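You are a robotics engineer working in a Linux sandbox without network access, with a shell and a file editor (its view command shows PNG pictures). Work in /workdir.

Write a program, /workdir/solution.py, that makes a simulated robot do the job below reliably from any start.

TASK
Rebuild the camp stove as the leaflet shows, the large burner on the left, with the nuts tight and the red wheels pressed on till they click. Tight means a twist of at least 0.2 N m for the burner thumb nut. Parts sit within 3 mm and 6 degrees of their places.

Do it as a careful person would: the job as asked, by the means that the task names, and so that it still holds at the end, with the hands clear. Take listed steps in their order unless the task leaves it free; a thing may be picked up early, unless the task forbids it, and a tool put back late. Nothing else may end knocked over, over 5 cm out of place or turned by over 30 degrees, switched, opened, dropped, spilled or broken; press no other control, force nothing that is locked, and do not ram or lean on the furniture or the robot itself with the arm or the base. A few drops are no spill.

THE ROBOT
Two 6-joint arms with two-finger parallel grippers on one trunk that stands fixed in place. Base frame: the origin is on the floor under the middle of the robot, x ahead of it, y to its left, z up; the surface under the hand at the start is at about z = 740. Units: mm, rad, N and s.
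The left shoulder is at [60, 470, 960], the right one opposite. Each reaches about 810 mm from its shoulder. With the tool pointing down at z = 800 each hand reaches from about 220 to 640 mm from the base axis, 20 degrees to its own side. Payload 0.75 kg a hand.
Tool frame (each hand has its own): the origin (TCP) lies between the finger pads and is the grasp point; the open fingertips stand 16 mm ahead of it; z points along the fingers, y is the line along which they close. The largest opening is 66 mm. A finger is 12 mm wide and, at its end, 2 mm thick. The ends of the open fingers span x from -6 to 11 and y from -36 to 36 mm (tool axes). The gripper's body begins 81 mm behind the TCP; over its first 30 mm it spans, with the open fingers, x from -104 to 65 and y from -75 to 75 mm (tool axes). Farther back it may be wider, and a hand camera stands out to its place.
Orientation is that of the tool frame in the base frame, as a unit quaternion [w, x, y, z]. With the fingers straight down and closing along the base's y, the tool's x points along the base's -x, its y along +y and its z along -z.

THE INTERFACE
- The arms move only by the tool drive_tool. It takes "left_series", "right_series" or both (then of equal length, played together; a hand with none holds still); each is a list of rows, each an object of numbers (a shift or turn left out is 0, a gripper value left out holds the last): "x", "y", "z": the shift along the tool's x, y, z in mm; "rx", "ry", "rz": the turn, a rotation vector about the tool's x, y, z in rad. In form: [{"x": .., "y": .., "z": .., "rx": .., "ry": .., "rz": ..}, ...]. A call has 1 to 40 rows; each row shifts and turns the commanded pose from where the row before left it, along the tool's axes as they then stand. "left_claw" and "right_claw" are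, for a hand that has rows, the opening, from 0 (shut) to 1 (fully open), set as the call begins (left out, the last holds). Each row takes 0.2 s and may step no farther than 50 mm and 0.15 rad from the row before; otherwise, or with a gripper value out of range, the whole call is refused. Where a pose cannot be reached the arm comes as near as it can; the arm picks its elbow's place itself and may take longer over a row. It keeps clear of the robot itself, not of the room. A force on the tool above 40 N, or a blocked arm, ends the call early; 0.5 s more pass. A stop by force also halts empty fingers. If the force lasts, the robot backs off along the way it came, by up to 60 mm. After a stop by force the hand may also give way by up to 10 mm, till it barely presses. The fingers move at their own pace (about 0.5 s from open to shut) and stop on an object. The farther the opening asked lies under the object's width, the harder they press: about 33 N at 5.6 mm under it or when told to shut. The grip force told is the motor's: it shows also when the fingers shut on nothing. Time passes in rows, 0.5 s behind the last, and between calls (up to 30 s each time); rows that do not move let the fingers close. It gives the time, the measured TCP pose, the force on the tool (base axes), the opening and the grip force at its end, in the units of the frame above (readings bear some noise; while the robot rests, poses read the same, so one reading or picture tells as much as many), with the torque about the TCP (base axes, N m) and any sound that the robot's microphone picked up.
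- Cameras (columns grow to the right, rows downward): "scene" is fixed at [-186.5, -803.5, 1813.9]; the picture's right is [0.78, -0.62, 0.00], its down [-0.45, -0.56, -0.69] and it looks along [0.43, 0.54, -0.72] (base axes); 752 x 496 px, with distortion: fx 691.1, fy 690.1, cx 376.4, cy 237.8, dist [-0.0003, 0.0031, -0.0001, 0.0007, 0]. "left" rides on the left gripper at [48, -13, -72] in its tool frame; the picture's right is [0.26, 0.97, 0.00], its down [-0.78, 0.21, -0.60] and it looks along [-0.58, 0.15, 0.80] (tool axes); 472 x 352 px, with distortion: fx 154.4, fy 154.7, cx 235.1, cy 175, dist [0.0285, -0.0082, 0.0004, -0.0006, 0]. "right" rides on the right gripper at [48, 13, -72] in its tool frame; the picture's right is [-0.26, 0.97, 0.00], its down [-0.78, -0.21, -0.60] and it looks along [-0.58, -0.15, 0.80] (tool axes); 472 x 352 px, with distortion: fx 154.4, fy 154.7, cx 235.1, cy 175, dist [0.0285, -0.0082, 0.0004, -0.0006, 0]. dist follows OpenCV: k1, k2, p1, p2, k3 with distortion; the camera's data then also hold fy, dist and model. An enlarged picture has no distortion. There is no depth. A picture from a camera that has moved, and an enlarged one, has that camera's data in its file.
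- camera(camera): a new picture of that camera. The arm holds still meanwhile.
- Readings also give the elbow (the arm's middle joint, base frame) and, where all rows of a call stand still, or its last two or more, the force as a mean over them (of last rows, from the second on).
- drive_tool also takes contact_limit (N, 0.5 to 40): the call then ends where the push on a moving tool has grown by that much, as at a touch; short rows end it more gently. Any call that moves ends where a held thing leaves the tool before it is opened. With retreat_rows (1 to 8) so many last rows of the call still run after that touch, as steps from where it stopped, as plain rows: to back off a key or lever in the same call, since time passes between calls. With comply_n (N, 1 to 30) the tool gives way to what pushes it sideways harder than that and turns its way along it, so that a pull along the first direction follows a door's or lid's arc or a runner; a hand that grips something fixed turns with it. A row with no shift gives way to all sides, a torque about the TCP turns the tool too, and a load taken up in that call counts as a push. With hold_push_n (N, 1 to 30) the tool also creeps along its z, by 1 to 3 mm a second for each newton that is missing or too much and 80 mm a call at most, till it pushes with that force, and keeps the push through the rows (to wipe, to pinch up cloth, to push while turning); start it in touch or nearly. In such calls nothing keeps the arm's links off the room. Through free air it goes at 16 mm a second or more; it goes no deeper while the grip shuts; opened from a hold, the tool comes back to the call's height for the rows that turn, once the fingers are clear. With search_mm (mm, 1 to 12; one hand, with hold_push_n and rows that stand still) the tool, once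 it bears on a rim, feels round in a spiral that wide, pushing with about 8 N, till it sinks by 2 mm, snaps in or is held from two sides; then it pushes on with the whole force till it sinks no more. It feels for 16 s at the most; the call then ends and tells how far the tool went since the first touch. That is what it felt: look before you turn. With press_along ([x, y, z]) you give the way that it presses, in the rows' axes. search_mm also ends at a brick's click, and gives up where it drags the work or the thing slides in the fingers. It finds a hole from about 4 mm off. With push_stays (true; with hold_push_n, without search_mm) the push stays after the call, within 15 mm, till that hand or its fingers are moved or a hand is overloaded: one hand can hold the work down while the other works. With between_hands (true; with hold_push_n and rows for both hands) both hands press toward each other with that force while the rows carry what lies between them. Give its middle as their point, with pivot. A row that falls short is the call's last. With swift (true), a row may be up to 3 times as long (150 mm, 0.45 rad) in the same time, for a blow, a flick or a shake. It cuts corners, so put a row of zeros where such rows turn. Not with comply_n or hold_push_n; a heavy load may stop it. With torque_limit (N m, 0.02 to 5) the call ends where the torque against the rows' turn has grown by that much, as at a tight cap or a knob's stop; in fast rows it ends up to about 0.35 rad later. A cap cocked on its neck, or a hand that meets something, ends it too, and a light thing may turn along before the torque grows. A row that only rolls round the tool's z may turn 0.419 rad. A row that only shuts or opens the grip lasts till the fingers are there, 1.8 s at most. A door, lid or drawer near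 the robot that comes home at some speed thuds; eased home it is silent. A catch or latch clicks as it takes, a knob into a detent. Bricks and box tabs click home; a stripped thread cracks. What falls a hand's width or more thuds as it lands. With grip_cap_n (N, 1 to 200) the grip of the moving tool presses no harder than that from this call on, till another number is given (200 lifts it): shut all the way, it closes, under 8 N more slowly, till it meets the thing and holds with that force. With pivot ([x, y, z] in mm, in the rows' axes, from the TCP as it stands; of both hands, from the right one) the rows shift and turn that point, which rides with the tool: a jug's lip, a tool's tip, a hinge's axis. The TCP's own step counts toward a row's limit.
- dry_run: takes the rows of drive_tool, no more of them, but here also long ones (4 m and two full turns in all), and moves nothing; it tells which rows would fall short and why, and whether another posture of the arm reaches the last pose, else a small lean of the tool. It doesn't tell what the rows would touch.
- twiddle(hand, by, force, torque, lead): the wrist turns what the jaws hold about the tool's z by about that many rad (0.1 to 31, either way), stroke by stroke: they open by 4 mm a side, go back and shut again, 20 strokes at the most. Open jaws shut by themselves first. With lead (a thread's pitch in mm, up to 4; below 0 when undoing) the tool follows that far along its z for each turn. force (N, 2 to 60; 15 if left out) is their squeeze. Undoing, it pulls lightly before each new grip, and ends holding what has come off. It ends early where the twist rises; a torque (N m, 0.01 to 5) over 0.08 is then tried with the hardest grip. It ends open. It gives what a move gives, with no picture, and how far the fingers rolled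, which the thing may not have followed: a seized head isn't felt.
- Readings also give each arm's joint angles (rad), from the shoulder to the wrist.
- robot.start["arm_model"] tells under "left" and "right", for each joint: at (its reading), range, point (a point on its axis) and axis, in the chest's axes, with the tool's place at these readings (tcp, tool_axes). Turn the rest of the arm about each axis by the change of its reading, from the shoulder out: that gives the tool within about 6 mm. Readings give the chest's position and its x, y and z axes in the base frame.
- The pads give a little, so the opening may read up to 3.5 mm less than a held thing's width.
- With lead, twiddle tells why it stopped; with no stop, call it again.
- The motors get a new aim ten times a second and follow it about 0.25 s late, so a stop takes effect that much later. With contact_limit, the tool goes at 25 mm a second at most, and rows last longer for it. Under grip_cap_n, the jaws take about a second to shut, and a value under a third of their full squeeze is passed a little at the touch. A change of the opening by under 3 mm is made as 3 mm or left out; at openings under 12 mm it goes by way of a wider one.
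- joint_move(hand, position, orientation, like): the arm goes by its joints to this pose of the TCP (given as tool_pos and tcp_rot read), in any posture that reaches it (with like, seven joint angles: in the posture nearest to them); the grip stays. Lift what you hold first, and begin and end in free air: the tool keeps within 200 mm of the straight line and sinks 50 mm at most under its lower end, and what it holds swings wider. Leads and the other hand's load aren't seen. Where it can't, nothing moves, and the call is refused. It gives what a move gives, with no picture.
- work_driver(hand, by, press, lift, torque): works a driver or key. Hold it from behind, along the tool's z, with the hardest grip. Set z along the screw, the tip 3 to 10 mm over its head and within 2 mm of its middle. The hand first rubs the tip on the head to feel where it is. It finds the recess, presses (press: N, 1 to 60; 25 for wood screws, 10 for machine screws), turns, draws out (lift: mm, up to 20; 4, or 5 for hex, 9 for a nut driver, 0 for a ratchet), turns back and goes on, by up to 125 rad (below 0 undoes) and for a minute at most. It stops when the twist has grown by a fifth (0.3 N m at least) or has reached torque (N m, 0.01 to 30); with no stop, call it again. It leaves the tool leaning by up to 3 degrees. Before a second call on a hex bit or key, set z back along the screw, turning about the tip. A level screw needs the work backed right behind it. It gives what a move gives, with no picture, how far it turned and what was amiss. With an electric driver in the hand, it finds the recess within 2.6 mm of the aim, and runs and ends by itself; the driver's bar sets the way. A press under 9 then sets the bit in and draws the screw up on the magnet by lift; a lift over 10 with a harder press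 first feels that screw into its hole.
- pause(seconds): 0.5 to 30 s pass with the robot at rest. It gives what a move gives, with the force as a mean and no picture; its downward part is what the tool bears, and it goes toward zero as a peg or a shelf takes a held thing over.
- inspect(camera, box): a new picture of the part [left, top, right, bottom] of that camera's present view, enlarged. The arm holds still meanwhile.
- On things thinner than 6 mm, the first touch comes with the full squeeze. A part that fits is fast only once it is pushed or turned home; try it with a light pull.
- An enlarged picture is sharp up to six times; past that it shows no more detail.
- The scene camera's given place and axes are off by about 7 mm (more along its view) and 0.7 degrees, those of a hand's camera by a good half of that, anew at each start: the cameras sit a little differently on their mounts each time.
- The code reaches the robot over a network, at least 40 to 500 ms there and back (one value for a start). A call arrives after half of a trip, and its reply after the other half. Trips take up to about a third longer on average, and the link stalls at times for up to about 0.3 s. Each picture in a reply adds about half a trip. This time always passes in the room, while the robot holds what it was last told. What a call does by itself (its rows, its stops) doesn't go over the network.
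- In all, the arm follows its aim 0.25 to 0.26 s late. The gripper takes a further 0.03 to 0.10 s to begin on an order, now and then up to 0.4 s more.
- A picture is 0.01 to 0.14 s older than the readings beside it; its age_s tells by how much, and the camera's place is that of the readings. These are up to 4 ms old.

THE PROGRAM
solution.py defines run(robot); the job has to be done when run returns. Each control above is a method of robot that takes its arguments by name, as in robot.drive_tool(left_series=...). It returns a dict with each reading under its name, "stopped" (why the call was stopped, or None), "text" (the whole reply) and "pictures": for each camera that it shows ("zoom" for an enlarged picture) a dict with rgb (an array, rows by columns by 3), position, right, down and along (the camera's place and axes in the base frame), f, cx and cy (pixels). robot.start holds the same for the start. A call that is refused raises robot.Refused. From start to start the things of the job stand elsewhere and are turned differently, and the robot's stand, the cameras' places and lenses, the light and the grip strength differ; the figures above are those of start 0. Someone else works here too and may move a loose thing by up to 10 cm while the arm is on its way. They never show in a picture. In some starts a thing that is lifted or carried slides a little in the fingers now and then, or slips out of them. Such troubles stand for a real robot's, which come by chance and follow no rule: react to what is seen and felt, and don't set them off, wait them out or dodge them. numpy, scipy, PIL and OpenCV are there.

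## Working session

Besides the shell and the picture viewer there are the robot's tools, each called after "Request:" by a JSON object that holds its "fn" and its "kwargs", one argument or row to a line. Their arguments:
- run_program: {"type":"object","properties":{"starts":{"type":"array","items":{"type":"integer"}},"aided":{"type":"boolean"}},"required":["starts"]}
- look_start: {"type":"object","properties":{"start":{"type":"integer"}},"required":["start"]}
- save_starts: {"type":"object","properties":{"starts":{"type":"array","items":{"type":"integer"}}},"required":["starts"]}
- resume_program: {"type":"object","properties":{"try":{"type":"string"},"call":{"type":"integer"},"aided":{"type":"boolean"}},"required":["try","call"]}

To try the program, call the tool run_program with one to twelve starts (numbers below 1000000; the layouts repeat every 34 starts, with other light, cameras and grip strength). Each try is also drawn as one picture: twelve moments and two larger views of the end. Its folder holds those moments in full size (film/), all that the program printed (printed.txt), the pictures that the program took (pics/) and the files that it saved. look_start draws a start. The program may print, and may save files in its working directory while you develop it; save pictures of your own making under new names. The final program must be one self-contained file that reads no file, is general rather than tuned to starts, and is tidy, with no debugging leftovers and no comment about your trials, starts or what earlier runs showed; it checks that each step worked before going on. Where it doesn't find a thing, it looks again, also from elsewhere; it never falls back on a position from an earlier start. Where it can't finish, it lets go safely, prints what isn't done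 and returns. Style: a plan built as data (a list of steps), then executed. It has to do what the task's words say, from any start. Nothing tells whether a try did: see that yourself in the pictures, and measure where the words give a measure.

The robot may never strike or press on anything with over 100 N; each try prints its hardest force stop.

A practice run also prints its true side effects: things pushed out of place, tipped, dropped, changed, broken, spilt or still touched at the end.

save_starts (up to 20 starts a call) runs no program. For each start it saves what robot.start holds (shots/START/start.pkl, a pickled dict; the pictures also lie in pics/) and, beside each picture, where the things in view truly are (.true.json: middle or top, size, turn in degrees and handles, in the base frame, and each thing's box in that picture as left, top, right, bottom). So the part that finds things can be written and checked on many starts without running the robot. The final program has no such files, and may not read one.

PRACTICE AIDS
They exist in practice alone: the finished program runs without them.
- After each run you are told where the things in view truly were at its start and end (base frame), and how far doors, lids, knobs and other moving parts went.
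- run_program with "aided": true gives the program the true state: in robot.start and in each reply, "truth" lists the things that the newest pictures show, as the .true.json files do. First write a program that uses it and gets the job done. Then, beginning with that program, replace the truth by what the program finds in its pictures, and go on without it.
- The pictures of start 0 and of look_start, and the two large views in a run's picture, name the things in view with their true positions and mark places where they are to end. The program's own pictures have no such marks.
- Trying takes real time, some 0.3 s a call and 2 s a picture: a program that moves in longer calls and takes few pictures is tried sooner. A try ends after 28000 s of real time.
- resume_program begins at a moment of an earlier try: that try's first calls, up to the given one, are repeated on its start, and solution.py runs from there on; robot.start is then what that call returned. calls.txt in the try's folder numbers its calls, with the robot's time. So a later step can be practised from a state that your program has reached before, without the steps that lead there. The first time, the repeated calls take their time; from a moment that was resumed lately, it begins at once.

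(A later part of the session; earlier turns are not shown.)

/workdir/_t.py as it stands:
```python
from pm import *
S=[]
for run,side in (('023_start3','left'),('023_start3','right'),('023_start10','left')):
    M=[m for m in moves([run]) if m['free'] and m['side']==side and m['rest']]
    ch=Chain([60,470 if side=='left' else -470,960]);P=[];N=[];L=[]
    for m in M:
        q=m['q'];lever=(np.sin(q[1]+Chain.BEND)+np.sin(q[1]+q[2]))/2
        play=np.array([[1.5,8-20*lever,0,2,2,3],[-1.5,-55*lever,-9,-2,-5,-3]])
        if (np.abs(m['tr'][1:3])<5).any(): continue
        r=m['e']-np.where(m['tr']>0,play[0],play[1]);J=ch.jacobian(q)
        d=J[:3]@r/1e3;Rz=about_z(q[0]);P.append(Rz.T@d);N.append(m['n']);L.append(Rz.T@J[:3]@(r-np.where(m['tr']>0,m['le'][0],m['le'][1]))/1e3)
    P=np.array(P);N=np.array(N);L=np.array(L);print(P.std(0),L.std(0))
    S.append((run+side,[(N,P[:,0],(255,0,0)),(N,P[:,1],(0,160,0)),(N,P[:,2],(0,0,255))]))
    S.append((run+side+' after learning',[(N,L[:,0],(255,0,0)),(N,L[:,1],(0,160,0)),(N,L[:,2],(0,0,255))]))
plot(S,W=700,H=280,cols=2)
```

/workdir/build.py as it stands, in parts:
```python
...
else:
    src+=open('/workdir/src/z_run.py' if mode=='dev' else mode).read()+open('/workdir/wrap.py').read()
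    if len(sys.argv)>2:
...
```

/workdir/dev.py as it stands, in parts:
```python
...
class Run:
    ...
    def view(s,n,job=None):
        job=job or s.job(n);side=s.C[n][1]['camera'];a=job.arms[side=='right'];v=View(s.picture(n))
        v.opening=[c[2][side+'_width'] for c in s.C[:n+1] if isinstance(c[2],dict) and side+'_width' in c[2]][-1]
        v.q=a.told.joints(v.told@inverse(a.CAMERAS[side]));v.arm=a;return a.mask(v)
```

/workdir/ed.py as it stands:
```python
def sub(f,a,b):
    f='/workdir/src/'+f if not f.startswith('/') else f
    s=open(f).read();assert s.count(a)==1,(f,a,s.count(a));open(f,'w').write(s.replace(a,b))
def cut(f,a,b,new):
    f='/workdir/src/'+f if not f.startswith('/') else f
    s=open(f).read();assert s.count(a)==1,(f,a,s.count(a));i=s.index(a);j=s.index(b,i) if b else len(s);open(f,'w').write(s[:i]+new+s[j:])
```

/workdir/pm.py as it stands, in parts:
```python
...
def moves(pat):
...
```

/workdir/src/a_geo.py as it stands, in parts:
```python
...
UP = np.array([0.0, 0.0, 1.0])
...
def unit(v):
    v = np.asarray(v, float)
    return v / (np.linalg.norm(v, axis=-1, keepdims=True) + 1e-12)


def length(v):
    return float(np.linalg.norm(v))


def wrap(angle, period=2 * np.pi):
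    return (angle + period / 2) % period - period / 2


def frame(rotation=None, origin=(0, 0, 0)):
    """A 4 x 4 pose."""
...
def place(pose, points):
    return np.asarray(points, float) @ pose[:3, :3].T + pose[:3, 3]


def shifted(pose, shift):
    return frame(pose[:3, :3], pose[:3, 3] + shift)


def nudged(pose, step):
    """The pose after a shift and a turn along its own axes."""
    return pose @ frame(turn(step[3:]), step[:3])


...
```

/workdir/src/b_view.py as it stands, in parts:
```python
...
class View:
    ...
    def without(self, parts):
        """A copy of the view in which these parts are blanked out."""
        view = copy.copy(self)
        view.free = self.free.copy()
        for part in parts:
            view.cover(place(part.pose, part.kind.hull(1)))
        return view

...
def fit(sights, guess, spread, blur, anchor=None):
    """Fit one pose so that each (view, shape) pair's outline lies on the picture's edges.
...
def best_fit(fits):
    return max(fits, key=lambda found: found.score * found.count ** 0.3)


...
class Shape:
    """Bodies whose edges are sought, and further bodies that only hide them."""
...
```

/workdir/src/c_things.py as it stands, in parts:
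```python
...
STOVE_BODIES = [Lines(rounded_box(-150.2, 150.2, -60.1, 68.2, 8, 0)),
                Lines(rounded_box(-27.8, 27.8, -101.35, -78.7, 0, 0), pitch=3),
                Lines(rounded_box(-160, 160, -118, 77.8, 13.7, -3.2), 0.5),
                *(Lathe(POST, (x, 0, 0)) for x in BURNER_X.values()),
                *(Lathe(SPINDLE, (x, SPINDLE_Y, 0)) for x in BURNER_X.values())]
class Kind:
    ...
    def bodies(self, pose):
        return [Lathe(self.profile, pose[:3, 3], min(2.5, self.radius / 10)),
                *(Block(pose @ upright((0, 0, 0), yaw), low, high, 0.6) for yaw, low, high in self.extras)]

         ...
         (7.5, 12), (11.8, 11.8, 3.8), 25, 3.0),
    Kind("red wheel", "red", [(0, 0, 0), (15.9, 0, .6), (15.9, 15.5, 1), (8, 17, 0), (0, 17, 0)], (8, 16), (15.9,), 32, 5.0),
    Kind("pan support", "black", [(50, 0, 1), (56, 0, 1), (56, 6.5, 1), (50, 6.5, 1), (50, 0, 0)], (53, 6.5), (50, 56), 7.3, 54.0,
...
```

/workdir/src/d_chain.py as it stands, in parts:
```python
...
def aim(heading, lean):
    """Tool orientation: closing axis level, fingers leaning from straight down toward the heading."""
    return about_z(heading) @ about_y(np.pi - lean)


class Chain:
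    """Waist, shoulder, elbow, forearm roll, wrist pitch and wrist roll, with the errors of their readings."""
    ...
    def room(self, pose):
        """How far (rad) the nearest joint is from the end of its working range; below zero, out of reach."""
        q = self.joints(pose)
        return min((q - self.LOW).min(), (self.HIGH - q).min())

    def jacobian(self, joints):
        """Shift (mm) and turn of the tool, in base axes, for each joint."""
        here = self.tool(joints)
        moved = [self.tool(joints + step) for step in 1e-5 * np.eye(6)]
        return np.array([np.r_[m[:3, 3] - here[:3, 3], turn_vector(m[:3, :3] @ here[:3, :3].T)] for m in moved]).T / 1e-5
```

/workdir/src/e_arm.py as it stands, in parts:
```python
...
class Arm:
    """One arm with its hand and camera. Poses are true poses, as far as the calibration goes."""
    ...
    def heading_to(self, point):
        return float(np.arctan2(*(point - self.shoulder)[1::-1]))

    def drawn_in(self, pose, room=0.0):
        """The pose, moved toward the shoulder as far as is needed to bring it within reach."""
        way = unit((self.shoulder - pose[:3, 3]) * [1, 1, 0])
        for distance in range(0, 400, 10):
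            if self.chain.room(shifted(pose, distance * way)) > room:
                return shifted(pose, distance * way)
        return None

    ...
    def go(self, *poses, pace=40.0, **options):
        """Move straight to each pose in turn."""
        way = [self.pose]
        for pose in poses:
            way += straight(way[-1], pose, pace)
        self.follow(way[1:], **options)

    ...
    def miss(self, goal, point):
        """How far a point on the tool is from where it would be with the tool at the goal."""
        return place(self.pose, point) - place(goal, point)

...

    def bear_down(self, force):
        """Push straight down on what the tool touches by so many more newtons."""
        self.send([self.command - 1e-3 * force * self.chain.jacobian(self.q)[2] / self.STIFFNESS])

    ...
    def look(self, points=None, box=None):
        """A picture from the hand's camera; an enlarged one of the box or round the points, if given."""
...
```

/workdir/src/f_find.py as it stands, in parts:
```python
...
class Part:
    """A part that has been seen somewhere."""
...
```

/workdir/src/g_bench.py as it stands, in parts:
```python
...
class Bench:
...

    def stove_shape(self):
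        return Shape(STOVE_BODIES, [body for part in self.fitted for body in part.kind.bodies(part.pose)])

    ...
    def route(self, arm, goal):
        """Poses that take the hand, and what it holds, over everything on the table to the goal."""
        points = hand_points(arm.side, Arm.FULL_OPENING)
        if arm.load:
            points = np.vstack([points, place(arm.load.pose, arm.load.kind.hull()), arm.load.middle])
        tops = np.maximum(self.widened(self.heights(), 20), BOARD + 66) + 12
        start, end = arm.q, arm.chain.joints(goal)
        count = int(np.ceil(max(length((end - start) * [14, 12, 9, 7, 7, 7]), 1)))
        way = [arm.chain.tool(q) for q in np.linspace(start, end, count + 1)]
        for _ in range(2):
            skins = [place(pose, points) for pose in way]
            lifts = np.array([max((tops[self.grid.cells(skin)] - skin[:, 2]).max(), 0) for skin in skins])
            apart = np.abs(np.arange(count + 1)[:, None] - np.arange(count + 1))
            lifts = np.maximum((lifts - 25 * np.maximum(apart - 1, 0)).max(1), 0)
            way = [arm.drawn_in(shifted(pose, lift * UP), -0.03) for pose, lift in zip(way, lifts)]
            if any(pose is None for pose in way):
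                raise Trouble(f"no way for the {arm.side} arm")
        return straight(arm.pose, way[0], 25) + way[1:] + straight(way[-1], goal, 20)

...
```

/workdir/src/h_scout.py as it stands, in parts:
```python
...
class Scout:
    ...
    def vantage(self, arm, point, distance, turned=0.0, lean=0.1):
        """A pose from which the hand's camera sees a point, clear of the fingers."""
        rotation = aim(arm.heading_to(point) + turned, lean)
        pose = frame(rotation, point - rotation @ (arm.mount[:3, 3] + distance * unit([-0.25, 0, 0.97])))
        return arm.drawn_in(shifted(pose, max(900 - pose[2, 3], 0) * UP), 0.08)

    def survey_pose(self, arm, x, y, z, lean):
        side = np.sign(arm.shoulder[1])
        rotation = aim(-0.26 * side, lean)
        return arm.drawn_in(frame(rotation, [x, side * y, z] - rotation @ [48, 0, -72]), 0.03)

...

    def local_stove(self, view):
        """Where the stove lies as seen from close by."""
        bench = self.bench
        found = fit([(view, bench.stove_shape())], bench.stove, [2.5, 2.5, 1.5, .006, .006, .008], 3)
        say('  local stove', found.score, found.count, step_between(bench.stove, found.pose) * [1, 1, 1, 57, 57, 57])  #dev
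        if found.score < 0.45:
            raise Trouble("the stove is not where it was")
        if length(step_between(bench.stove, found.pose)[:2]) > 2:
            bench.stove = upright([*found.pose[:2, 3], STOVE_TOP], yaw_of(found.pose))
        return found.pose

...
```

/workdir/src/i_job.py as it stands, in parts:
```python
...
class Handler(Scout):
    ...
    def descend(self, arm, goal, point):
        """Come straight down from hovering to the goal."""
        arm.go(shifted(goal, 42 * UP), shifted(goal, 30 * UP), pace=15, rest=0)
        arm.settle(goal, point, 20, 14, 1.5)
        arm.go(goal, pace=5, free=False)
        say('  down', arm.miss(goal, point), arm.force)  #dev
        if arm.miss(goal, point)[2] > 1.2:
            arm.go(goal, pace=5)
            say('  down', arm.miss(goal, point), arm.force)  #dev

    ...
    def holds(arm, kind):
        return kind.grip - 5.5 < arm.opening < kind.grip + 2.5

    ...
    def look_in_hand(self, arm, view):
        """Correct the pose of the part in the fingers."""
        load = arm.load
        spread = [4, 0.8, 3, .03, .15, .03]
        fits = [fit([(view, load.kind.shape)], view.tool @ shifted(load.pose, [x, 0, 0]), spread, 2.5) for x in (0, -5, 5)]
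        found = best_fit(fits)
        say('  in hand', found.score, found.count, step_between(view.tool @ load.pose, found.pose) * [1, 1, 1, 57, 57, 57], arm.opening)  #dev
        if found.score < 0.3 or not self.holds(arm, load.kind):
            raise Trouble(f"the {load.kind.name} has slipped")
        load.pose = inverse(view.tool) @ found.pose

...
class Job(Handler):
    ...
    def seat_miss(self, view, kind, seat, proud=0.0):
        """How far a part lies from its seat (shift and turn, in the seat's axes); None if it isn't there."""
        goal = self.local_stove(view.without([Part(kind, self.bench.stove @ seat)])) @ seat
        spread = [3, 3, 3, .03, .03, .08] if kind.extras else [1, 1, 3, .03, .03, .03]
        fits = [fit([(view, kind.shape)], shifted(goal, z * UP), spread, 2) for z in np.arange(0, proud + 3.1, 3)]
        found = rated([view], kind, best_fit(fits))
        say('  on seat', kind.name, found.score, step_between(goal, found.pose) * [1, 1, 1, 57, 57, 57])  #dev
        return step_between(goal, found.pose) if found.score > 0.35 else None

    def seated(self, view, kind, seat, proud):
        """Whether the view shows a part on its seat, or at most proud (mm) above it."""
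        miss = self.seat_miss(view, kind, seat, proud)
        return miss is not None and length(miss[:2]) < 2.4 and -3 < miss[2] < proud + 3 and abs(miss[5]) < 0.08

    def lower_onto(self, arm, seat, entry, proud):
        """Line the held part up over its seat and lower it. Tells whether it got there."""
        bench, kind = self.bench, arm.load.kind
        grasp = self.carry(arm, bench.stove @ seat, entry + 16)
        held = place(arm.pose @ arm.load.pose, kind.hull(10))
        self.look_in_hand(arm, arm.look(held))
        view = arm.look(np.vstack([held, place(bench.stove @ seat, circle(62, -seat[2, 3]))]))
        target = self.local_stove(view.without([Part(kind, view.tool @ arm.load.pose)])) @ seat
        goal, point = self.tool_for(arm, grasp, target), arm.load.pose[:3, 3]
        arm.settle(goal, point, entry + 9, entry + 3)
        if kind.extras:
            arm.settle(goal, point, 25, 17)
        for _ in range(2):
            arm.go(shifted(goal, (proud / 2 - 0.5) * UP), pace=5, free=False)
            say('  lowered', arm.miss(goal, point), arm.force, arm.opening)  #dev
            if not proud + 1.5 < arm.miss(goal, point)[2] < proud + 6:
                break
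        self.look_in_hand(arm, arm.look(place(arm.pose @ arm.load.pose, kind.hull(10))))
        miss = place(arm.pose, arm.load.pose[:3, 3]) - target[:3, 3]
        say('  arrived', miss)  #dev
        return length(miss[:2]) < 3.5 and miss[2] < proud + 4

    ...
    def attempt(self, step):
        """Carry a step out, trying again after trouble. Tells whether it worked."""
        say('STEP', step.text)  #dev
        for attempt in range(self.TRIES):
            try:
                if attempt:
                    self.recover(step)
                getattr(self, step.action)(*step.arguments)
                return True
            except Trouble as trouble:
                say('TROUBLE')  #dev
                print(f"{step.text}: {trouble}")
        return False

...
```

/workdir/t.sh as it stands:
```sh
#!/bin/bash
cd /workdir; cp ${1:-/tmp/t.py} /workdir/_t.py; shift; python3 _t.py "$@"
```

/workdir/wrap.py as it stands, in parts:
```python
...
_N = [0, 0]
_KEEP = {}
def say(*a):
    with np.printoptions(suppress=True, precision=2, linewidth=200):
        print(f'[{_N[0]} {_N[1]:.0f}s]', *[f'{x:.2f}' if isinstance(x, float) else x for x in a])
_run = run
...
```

View /tmp/a.png

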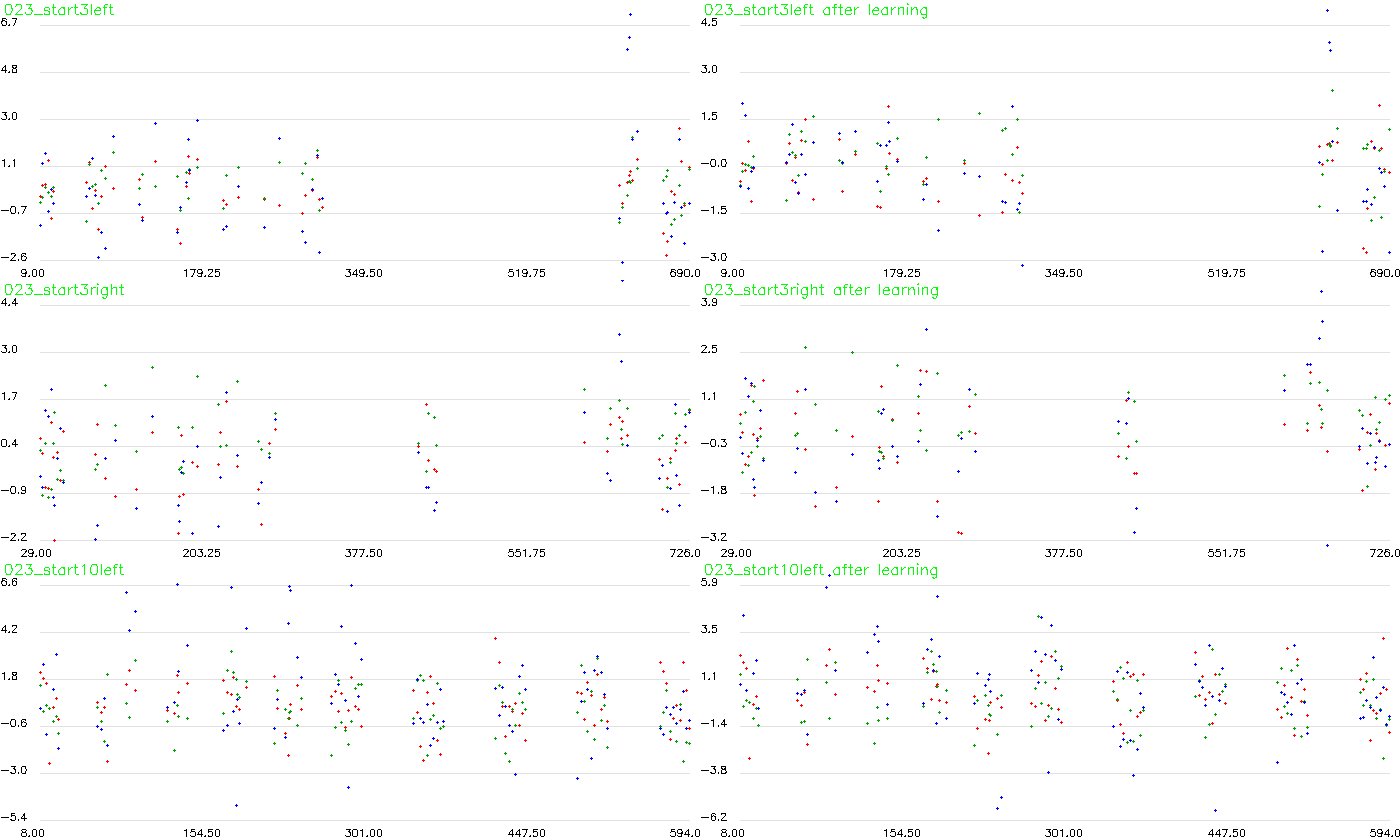

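```bash
cd /workdir; cat > /tmp/t.py <<'E'
from pm import *
import sys
D={}
for m in moves(['023','022']):
    if not(m['free'] and m['rest']) or abs(m['tr'][1])<5: continue
    ch=Chain([60,470,960]);q=m['q'];lever=(np.sin(q[1]+Chain.BEND)+np.sin(q[1]+q[2]))/2
    play=np.array([[1.5,8-20*lever,0,2,2,3],[-1.5,-55*lever,-9,-2,-5,-3]])
    r=m['e']-np.where(m['tr']>0,play[0],play[1]);J=ch.jacobian(q)
    if abs(m['tr'][2])<5: r[2]=0
    c=(J[2]**2/Arm.STIFFNESS).sum()*1e-3
    D.setdefault((m['load'],m['tr'][1]>0),[]).append((J[2]@r/1e3,c))
for k,v in sorted(D.items(),key=str): v=np.array(v);print(k,len(v),'z',v[:,0].mean().round(1),v[:,0].std().round(1),'N',(v[:,0]/v[:,1]).mean().round(2),'c',v[:,1].mean().round(1))
E
./t.sh
```

```text
Traceback (most recent call last):
  File "/workdir/_t.py", line 4, in <module>
    for m in moves(['023','022']):
             ~~~~~^^^^^^^^^^^^^^^
  File "/workdir/pm.py", line 9, in moves
    for side,n,cmd,q,tr,le,load,rest in K.get('moves',[]):
        ^^^^^^^^^^^^^^^^^^^^^^^^^^^^
ValueError: not enough values to unpack (expected 8, got 6)
```

```bash
cd /workdir; sed -i "s/moves(\['023','022'\])/moves(sys.argv[1:] or ['023'])/" /tmp/t.py; cp /tmp/t.py pm2.py; python3 pm2.py
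```

```text
('large dish', np.False_) 5 z 4.1 1.3 N 1.92 c 2.2
('large dish', np.True_) 7 z 0.3 1.9 N -0.05 c 2.3
('large plain ring', np.False_) 3 z 2.4 3.2 N 0.88 c 2.9
('large plain ring', np.True_) 9 z -1.3 2.7 N -0.35 c 3.1
('large plate', np.True_) 2 z -3.3 0.8 N -1.8 c 1.8
('large ribbed ring', np.False_) 4 z 6.1 0.8 N 1.74 c 3.5
('large ribbed ring', np.True_) 5 z -0.6 1.8 N -0.42 c 2.8
('pan support', np.False_) 6 z 5.6 1.1 N 3.66 c 1.5
('pan support', np.True_) 2 z 2.5 0.3 N 1.66 c 1.5
('red wheel', np.True_) 4 z -1.1 0.5 N -0.74 c 1.4
('small dish', np.True_) 3 z -0.9 2.0 N -0.32 c 1.8
('small plain ring', np.True_) 4 z -1.2 1.5 N -0.76 c 1.8
('small plate', np.True_) 2 z -1.4 1.4 N -0.87 c 1.6
('small ribbed ring', np.False_) 2 z 2.1 0.3 N 1.0 c 2.1
('small ribbed ring', np.True_) 4 z 2.7 4.8 N 1.27 c 1.7
('thumb nut', np.True_) 4 z -0.6 0.5 N -0.39 c 1.7
(None, np.False_) 138 z 1.2 2.7 N 0.76 c 1.6
(None, np.True_) 145 z -0.9 1.6 N -0.61 c 1.5
```

```bash
cd /workdir; cat > _e.py <<'E'
from ed import *
sub('c_things.py','''[(0, 0, 0), (15.9, 0, .6), (15.9, 15.5, 1), (8, 17, 0), (0, 17, 0)], (8, 16), (15.9,), 32, 5.0)''','''[(0, 0, 0), (15.8, 0, .6), (15.8, 15.5, 1), (8, 17, 0), (0, 17, 0)], (8, 16), (15.8,), 32, 5.0)''')
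sub('e_arm.py','''    def bear_down(self''','''    def sink(self, goal, point, most):
        """Come down the last bit to the goal; if friction holds the tool up by less than most (mm), aim lower."""
        aimed = goal
        for _ in range(3):
            self.go(aimed, pace=5, free=False)
            high = self.miss(goal, point)[2]
            say('  down', self.miss(goal, point), self.force)  #dev
            if not 1.3 < high < most:
                break
            aimed = shifted(aimed, -0.8 * high * UP)

    def bear_down(self''')
cut('h_scout.py','''        rotation = aim(arm.heading_to(point) + turned, lean)''','    def survey_pose','''        poses = []
        for more in np.arange(0, 0.91 - lean, 0.1):
            rotation = aim(arm.heading_to(point) + turned, lean + more)
            pose = frame(rotation, point - rotation @ (arm.mount[:3, 3] + distance * unit([-0.25, 0, 0.97])))
            poses.append(shifted(pose, max(900 - pose[2, 3], 0) * UP))
        return next((pose for pose in poses if arm.chain.room(pose) > 0.08), arm.drawn_in(poses[0], 0.08))

''')
cut('h_scout.py','    def local_stove(self, view):','        say(\'  local stove','''    def local_stove(self, view, *placed):
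        """Where the stove lies as seen from close by, with further parts placed on it."""
        bench = self.bench
        sight = [(view, bench.stove_shape(placed))]
        near, wide = (fit(sight, bench.stove, [2.5, 2.5, 1.5, .006, .006, .008], blur) for blur in (1.2, 3))
        found = wide if wide.score > 1.05 * near.score else near
''')
sub('g_bench.py','''    def stove_shape(self):
        return Shape(STOVE_BODIES, [body for part in self.fitted for body in part.kind.bodies(part.pose)])''','''    def stove_shape(self, placed=()):
        return Shape(STOVE_BODIES, [body for part in [*self.fitted, *placed] for body in part.kind.bodies(part.pose)])''')
cut('i_job.py','''        arm.go(goal, pace=5, free=False)
        say('  down\'''','    def ascend','''        arm.sink(goal, point, 5)

''')
cut('i_job.py','''        spread = [4, 0.8, 3, .03, .15, .03]''','''        say('  in hand''','''        sight, was = [(view, load.kind.shape)], view.tool @ load.pose
        _KEEP.setdefault('hand', []).append((view.call, load.kind.name, load.pose.copy()))  #dev
        still = fit(sight, was, [1.5, .4, 1, .005, .02, .01], 1.5)
        slid = best_fit([fit(sight, nudged(was, [x, 0, z, 0, 0, 0]), [5, .4, 4, .005, .15, .02], 2.5, was)
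                         for x, z in ((0, 0), (-5, 0), (5, 0), (0, -4))])
        found = slid if slid.score > 1.15 * still.score else still
''')
sub('i_job.py',"say('  in hand', found.score,","say('  in hand', still.score, slid.score,")
sub('i_job.py','if found.score < 0.3 or not self.holds(arm, load.kind):','if found.score < 0.25 or not self.holds(arm, load.kind):')
sub('i_job.py','goal = self.local_stove(view.without([Part(kind, self.bench.stove @ seat)])) @ seat','goal = self.local_stove(view, Part(kind, seat)) @ seat')
sub('i_job.py','if found.score > 0.35 else None','if found.score > 0.26 else None')
sub('i_job.py','''        return miss is not None and length(miss[:2]) < 2.4 and -3 < miss[2] < proud + 3 and abs(miss[5]) < 0.08''','''        return miss is not None and length(miss[:2]) < 2.5 and -4 < miss[2] < proud + 3 and abs(miss[5]) < 0.08''')
cut('i_job.py','''        for _ in range(2):
            arm.go(shifted(goal, (proud''','''        self.look_in_hand(arm, arm.look(place(arm.pose @''','''        arm.sink(shifted(goal, (proud - 0.5) * UP), point, 10)
''')
sub('/workdir/wrap.py','''        print(f'[{_N[0]} {_N[1]:.0f}s]', *[f'{x:.2f}' if isinstance(x, float) else x for x in a])''','''        with open('say.txt', 'a') as f: print(f'[{_N[0]} {_N[1]:.0f}s]', *[f'{x:.2f}' if isinstance(x, float) else x for x in a], file=f)''')
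sub('i_job.py',"say('TROUBLE')","say('TROUBLE', trouble)")
E
python3 _e.py; python3 build.py dev
```

```text
1896 lines
```

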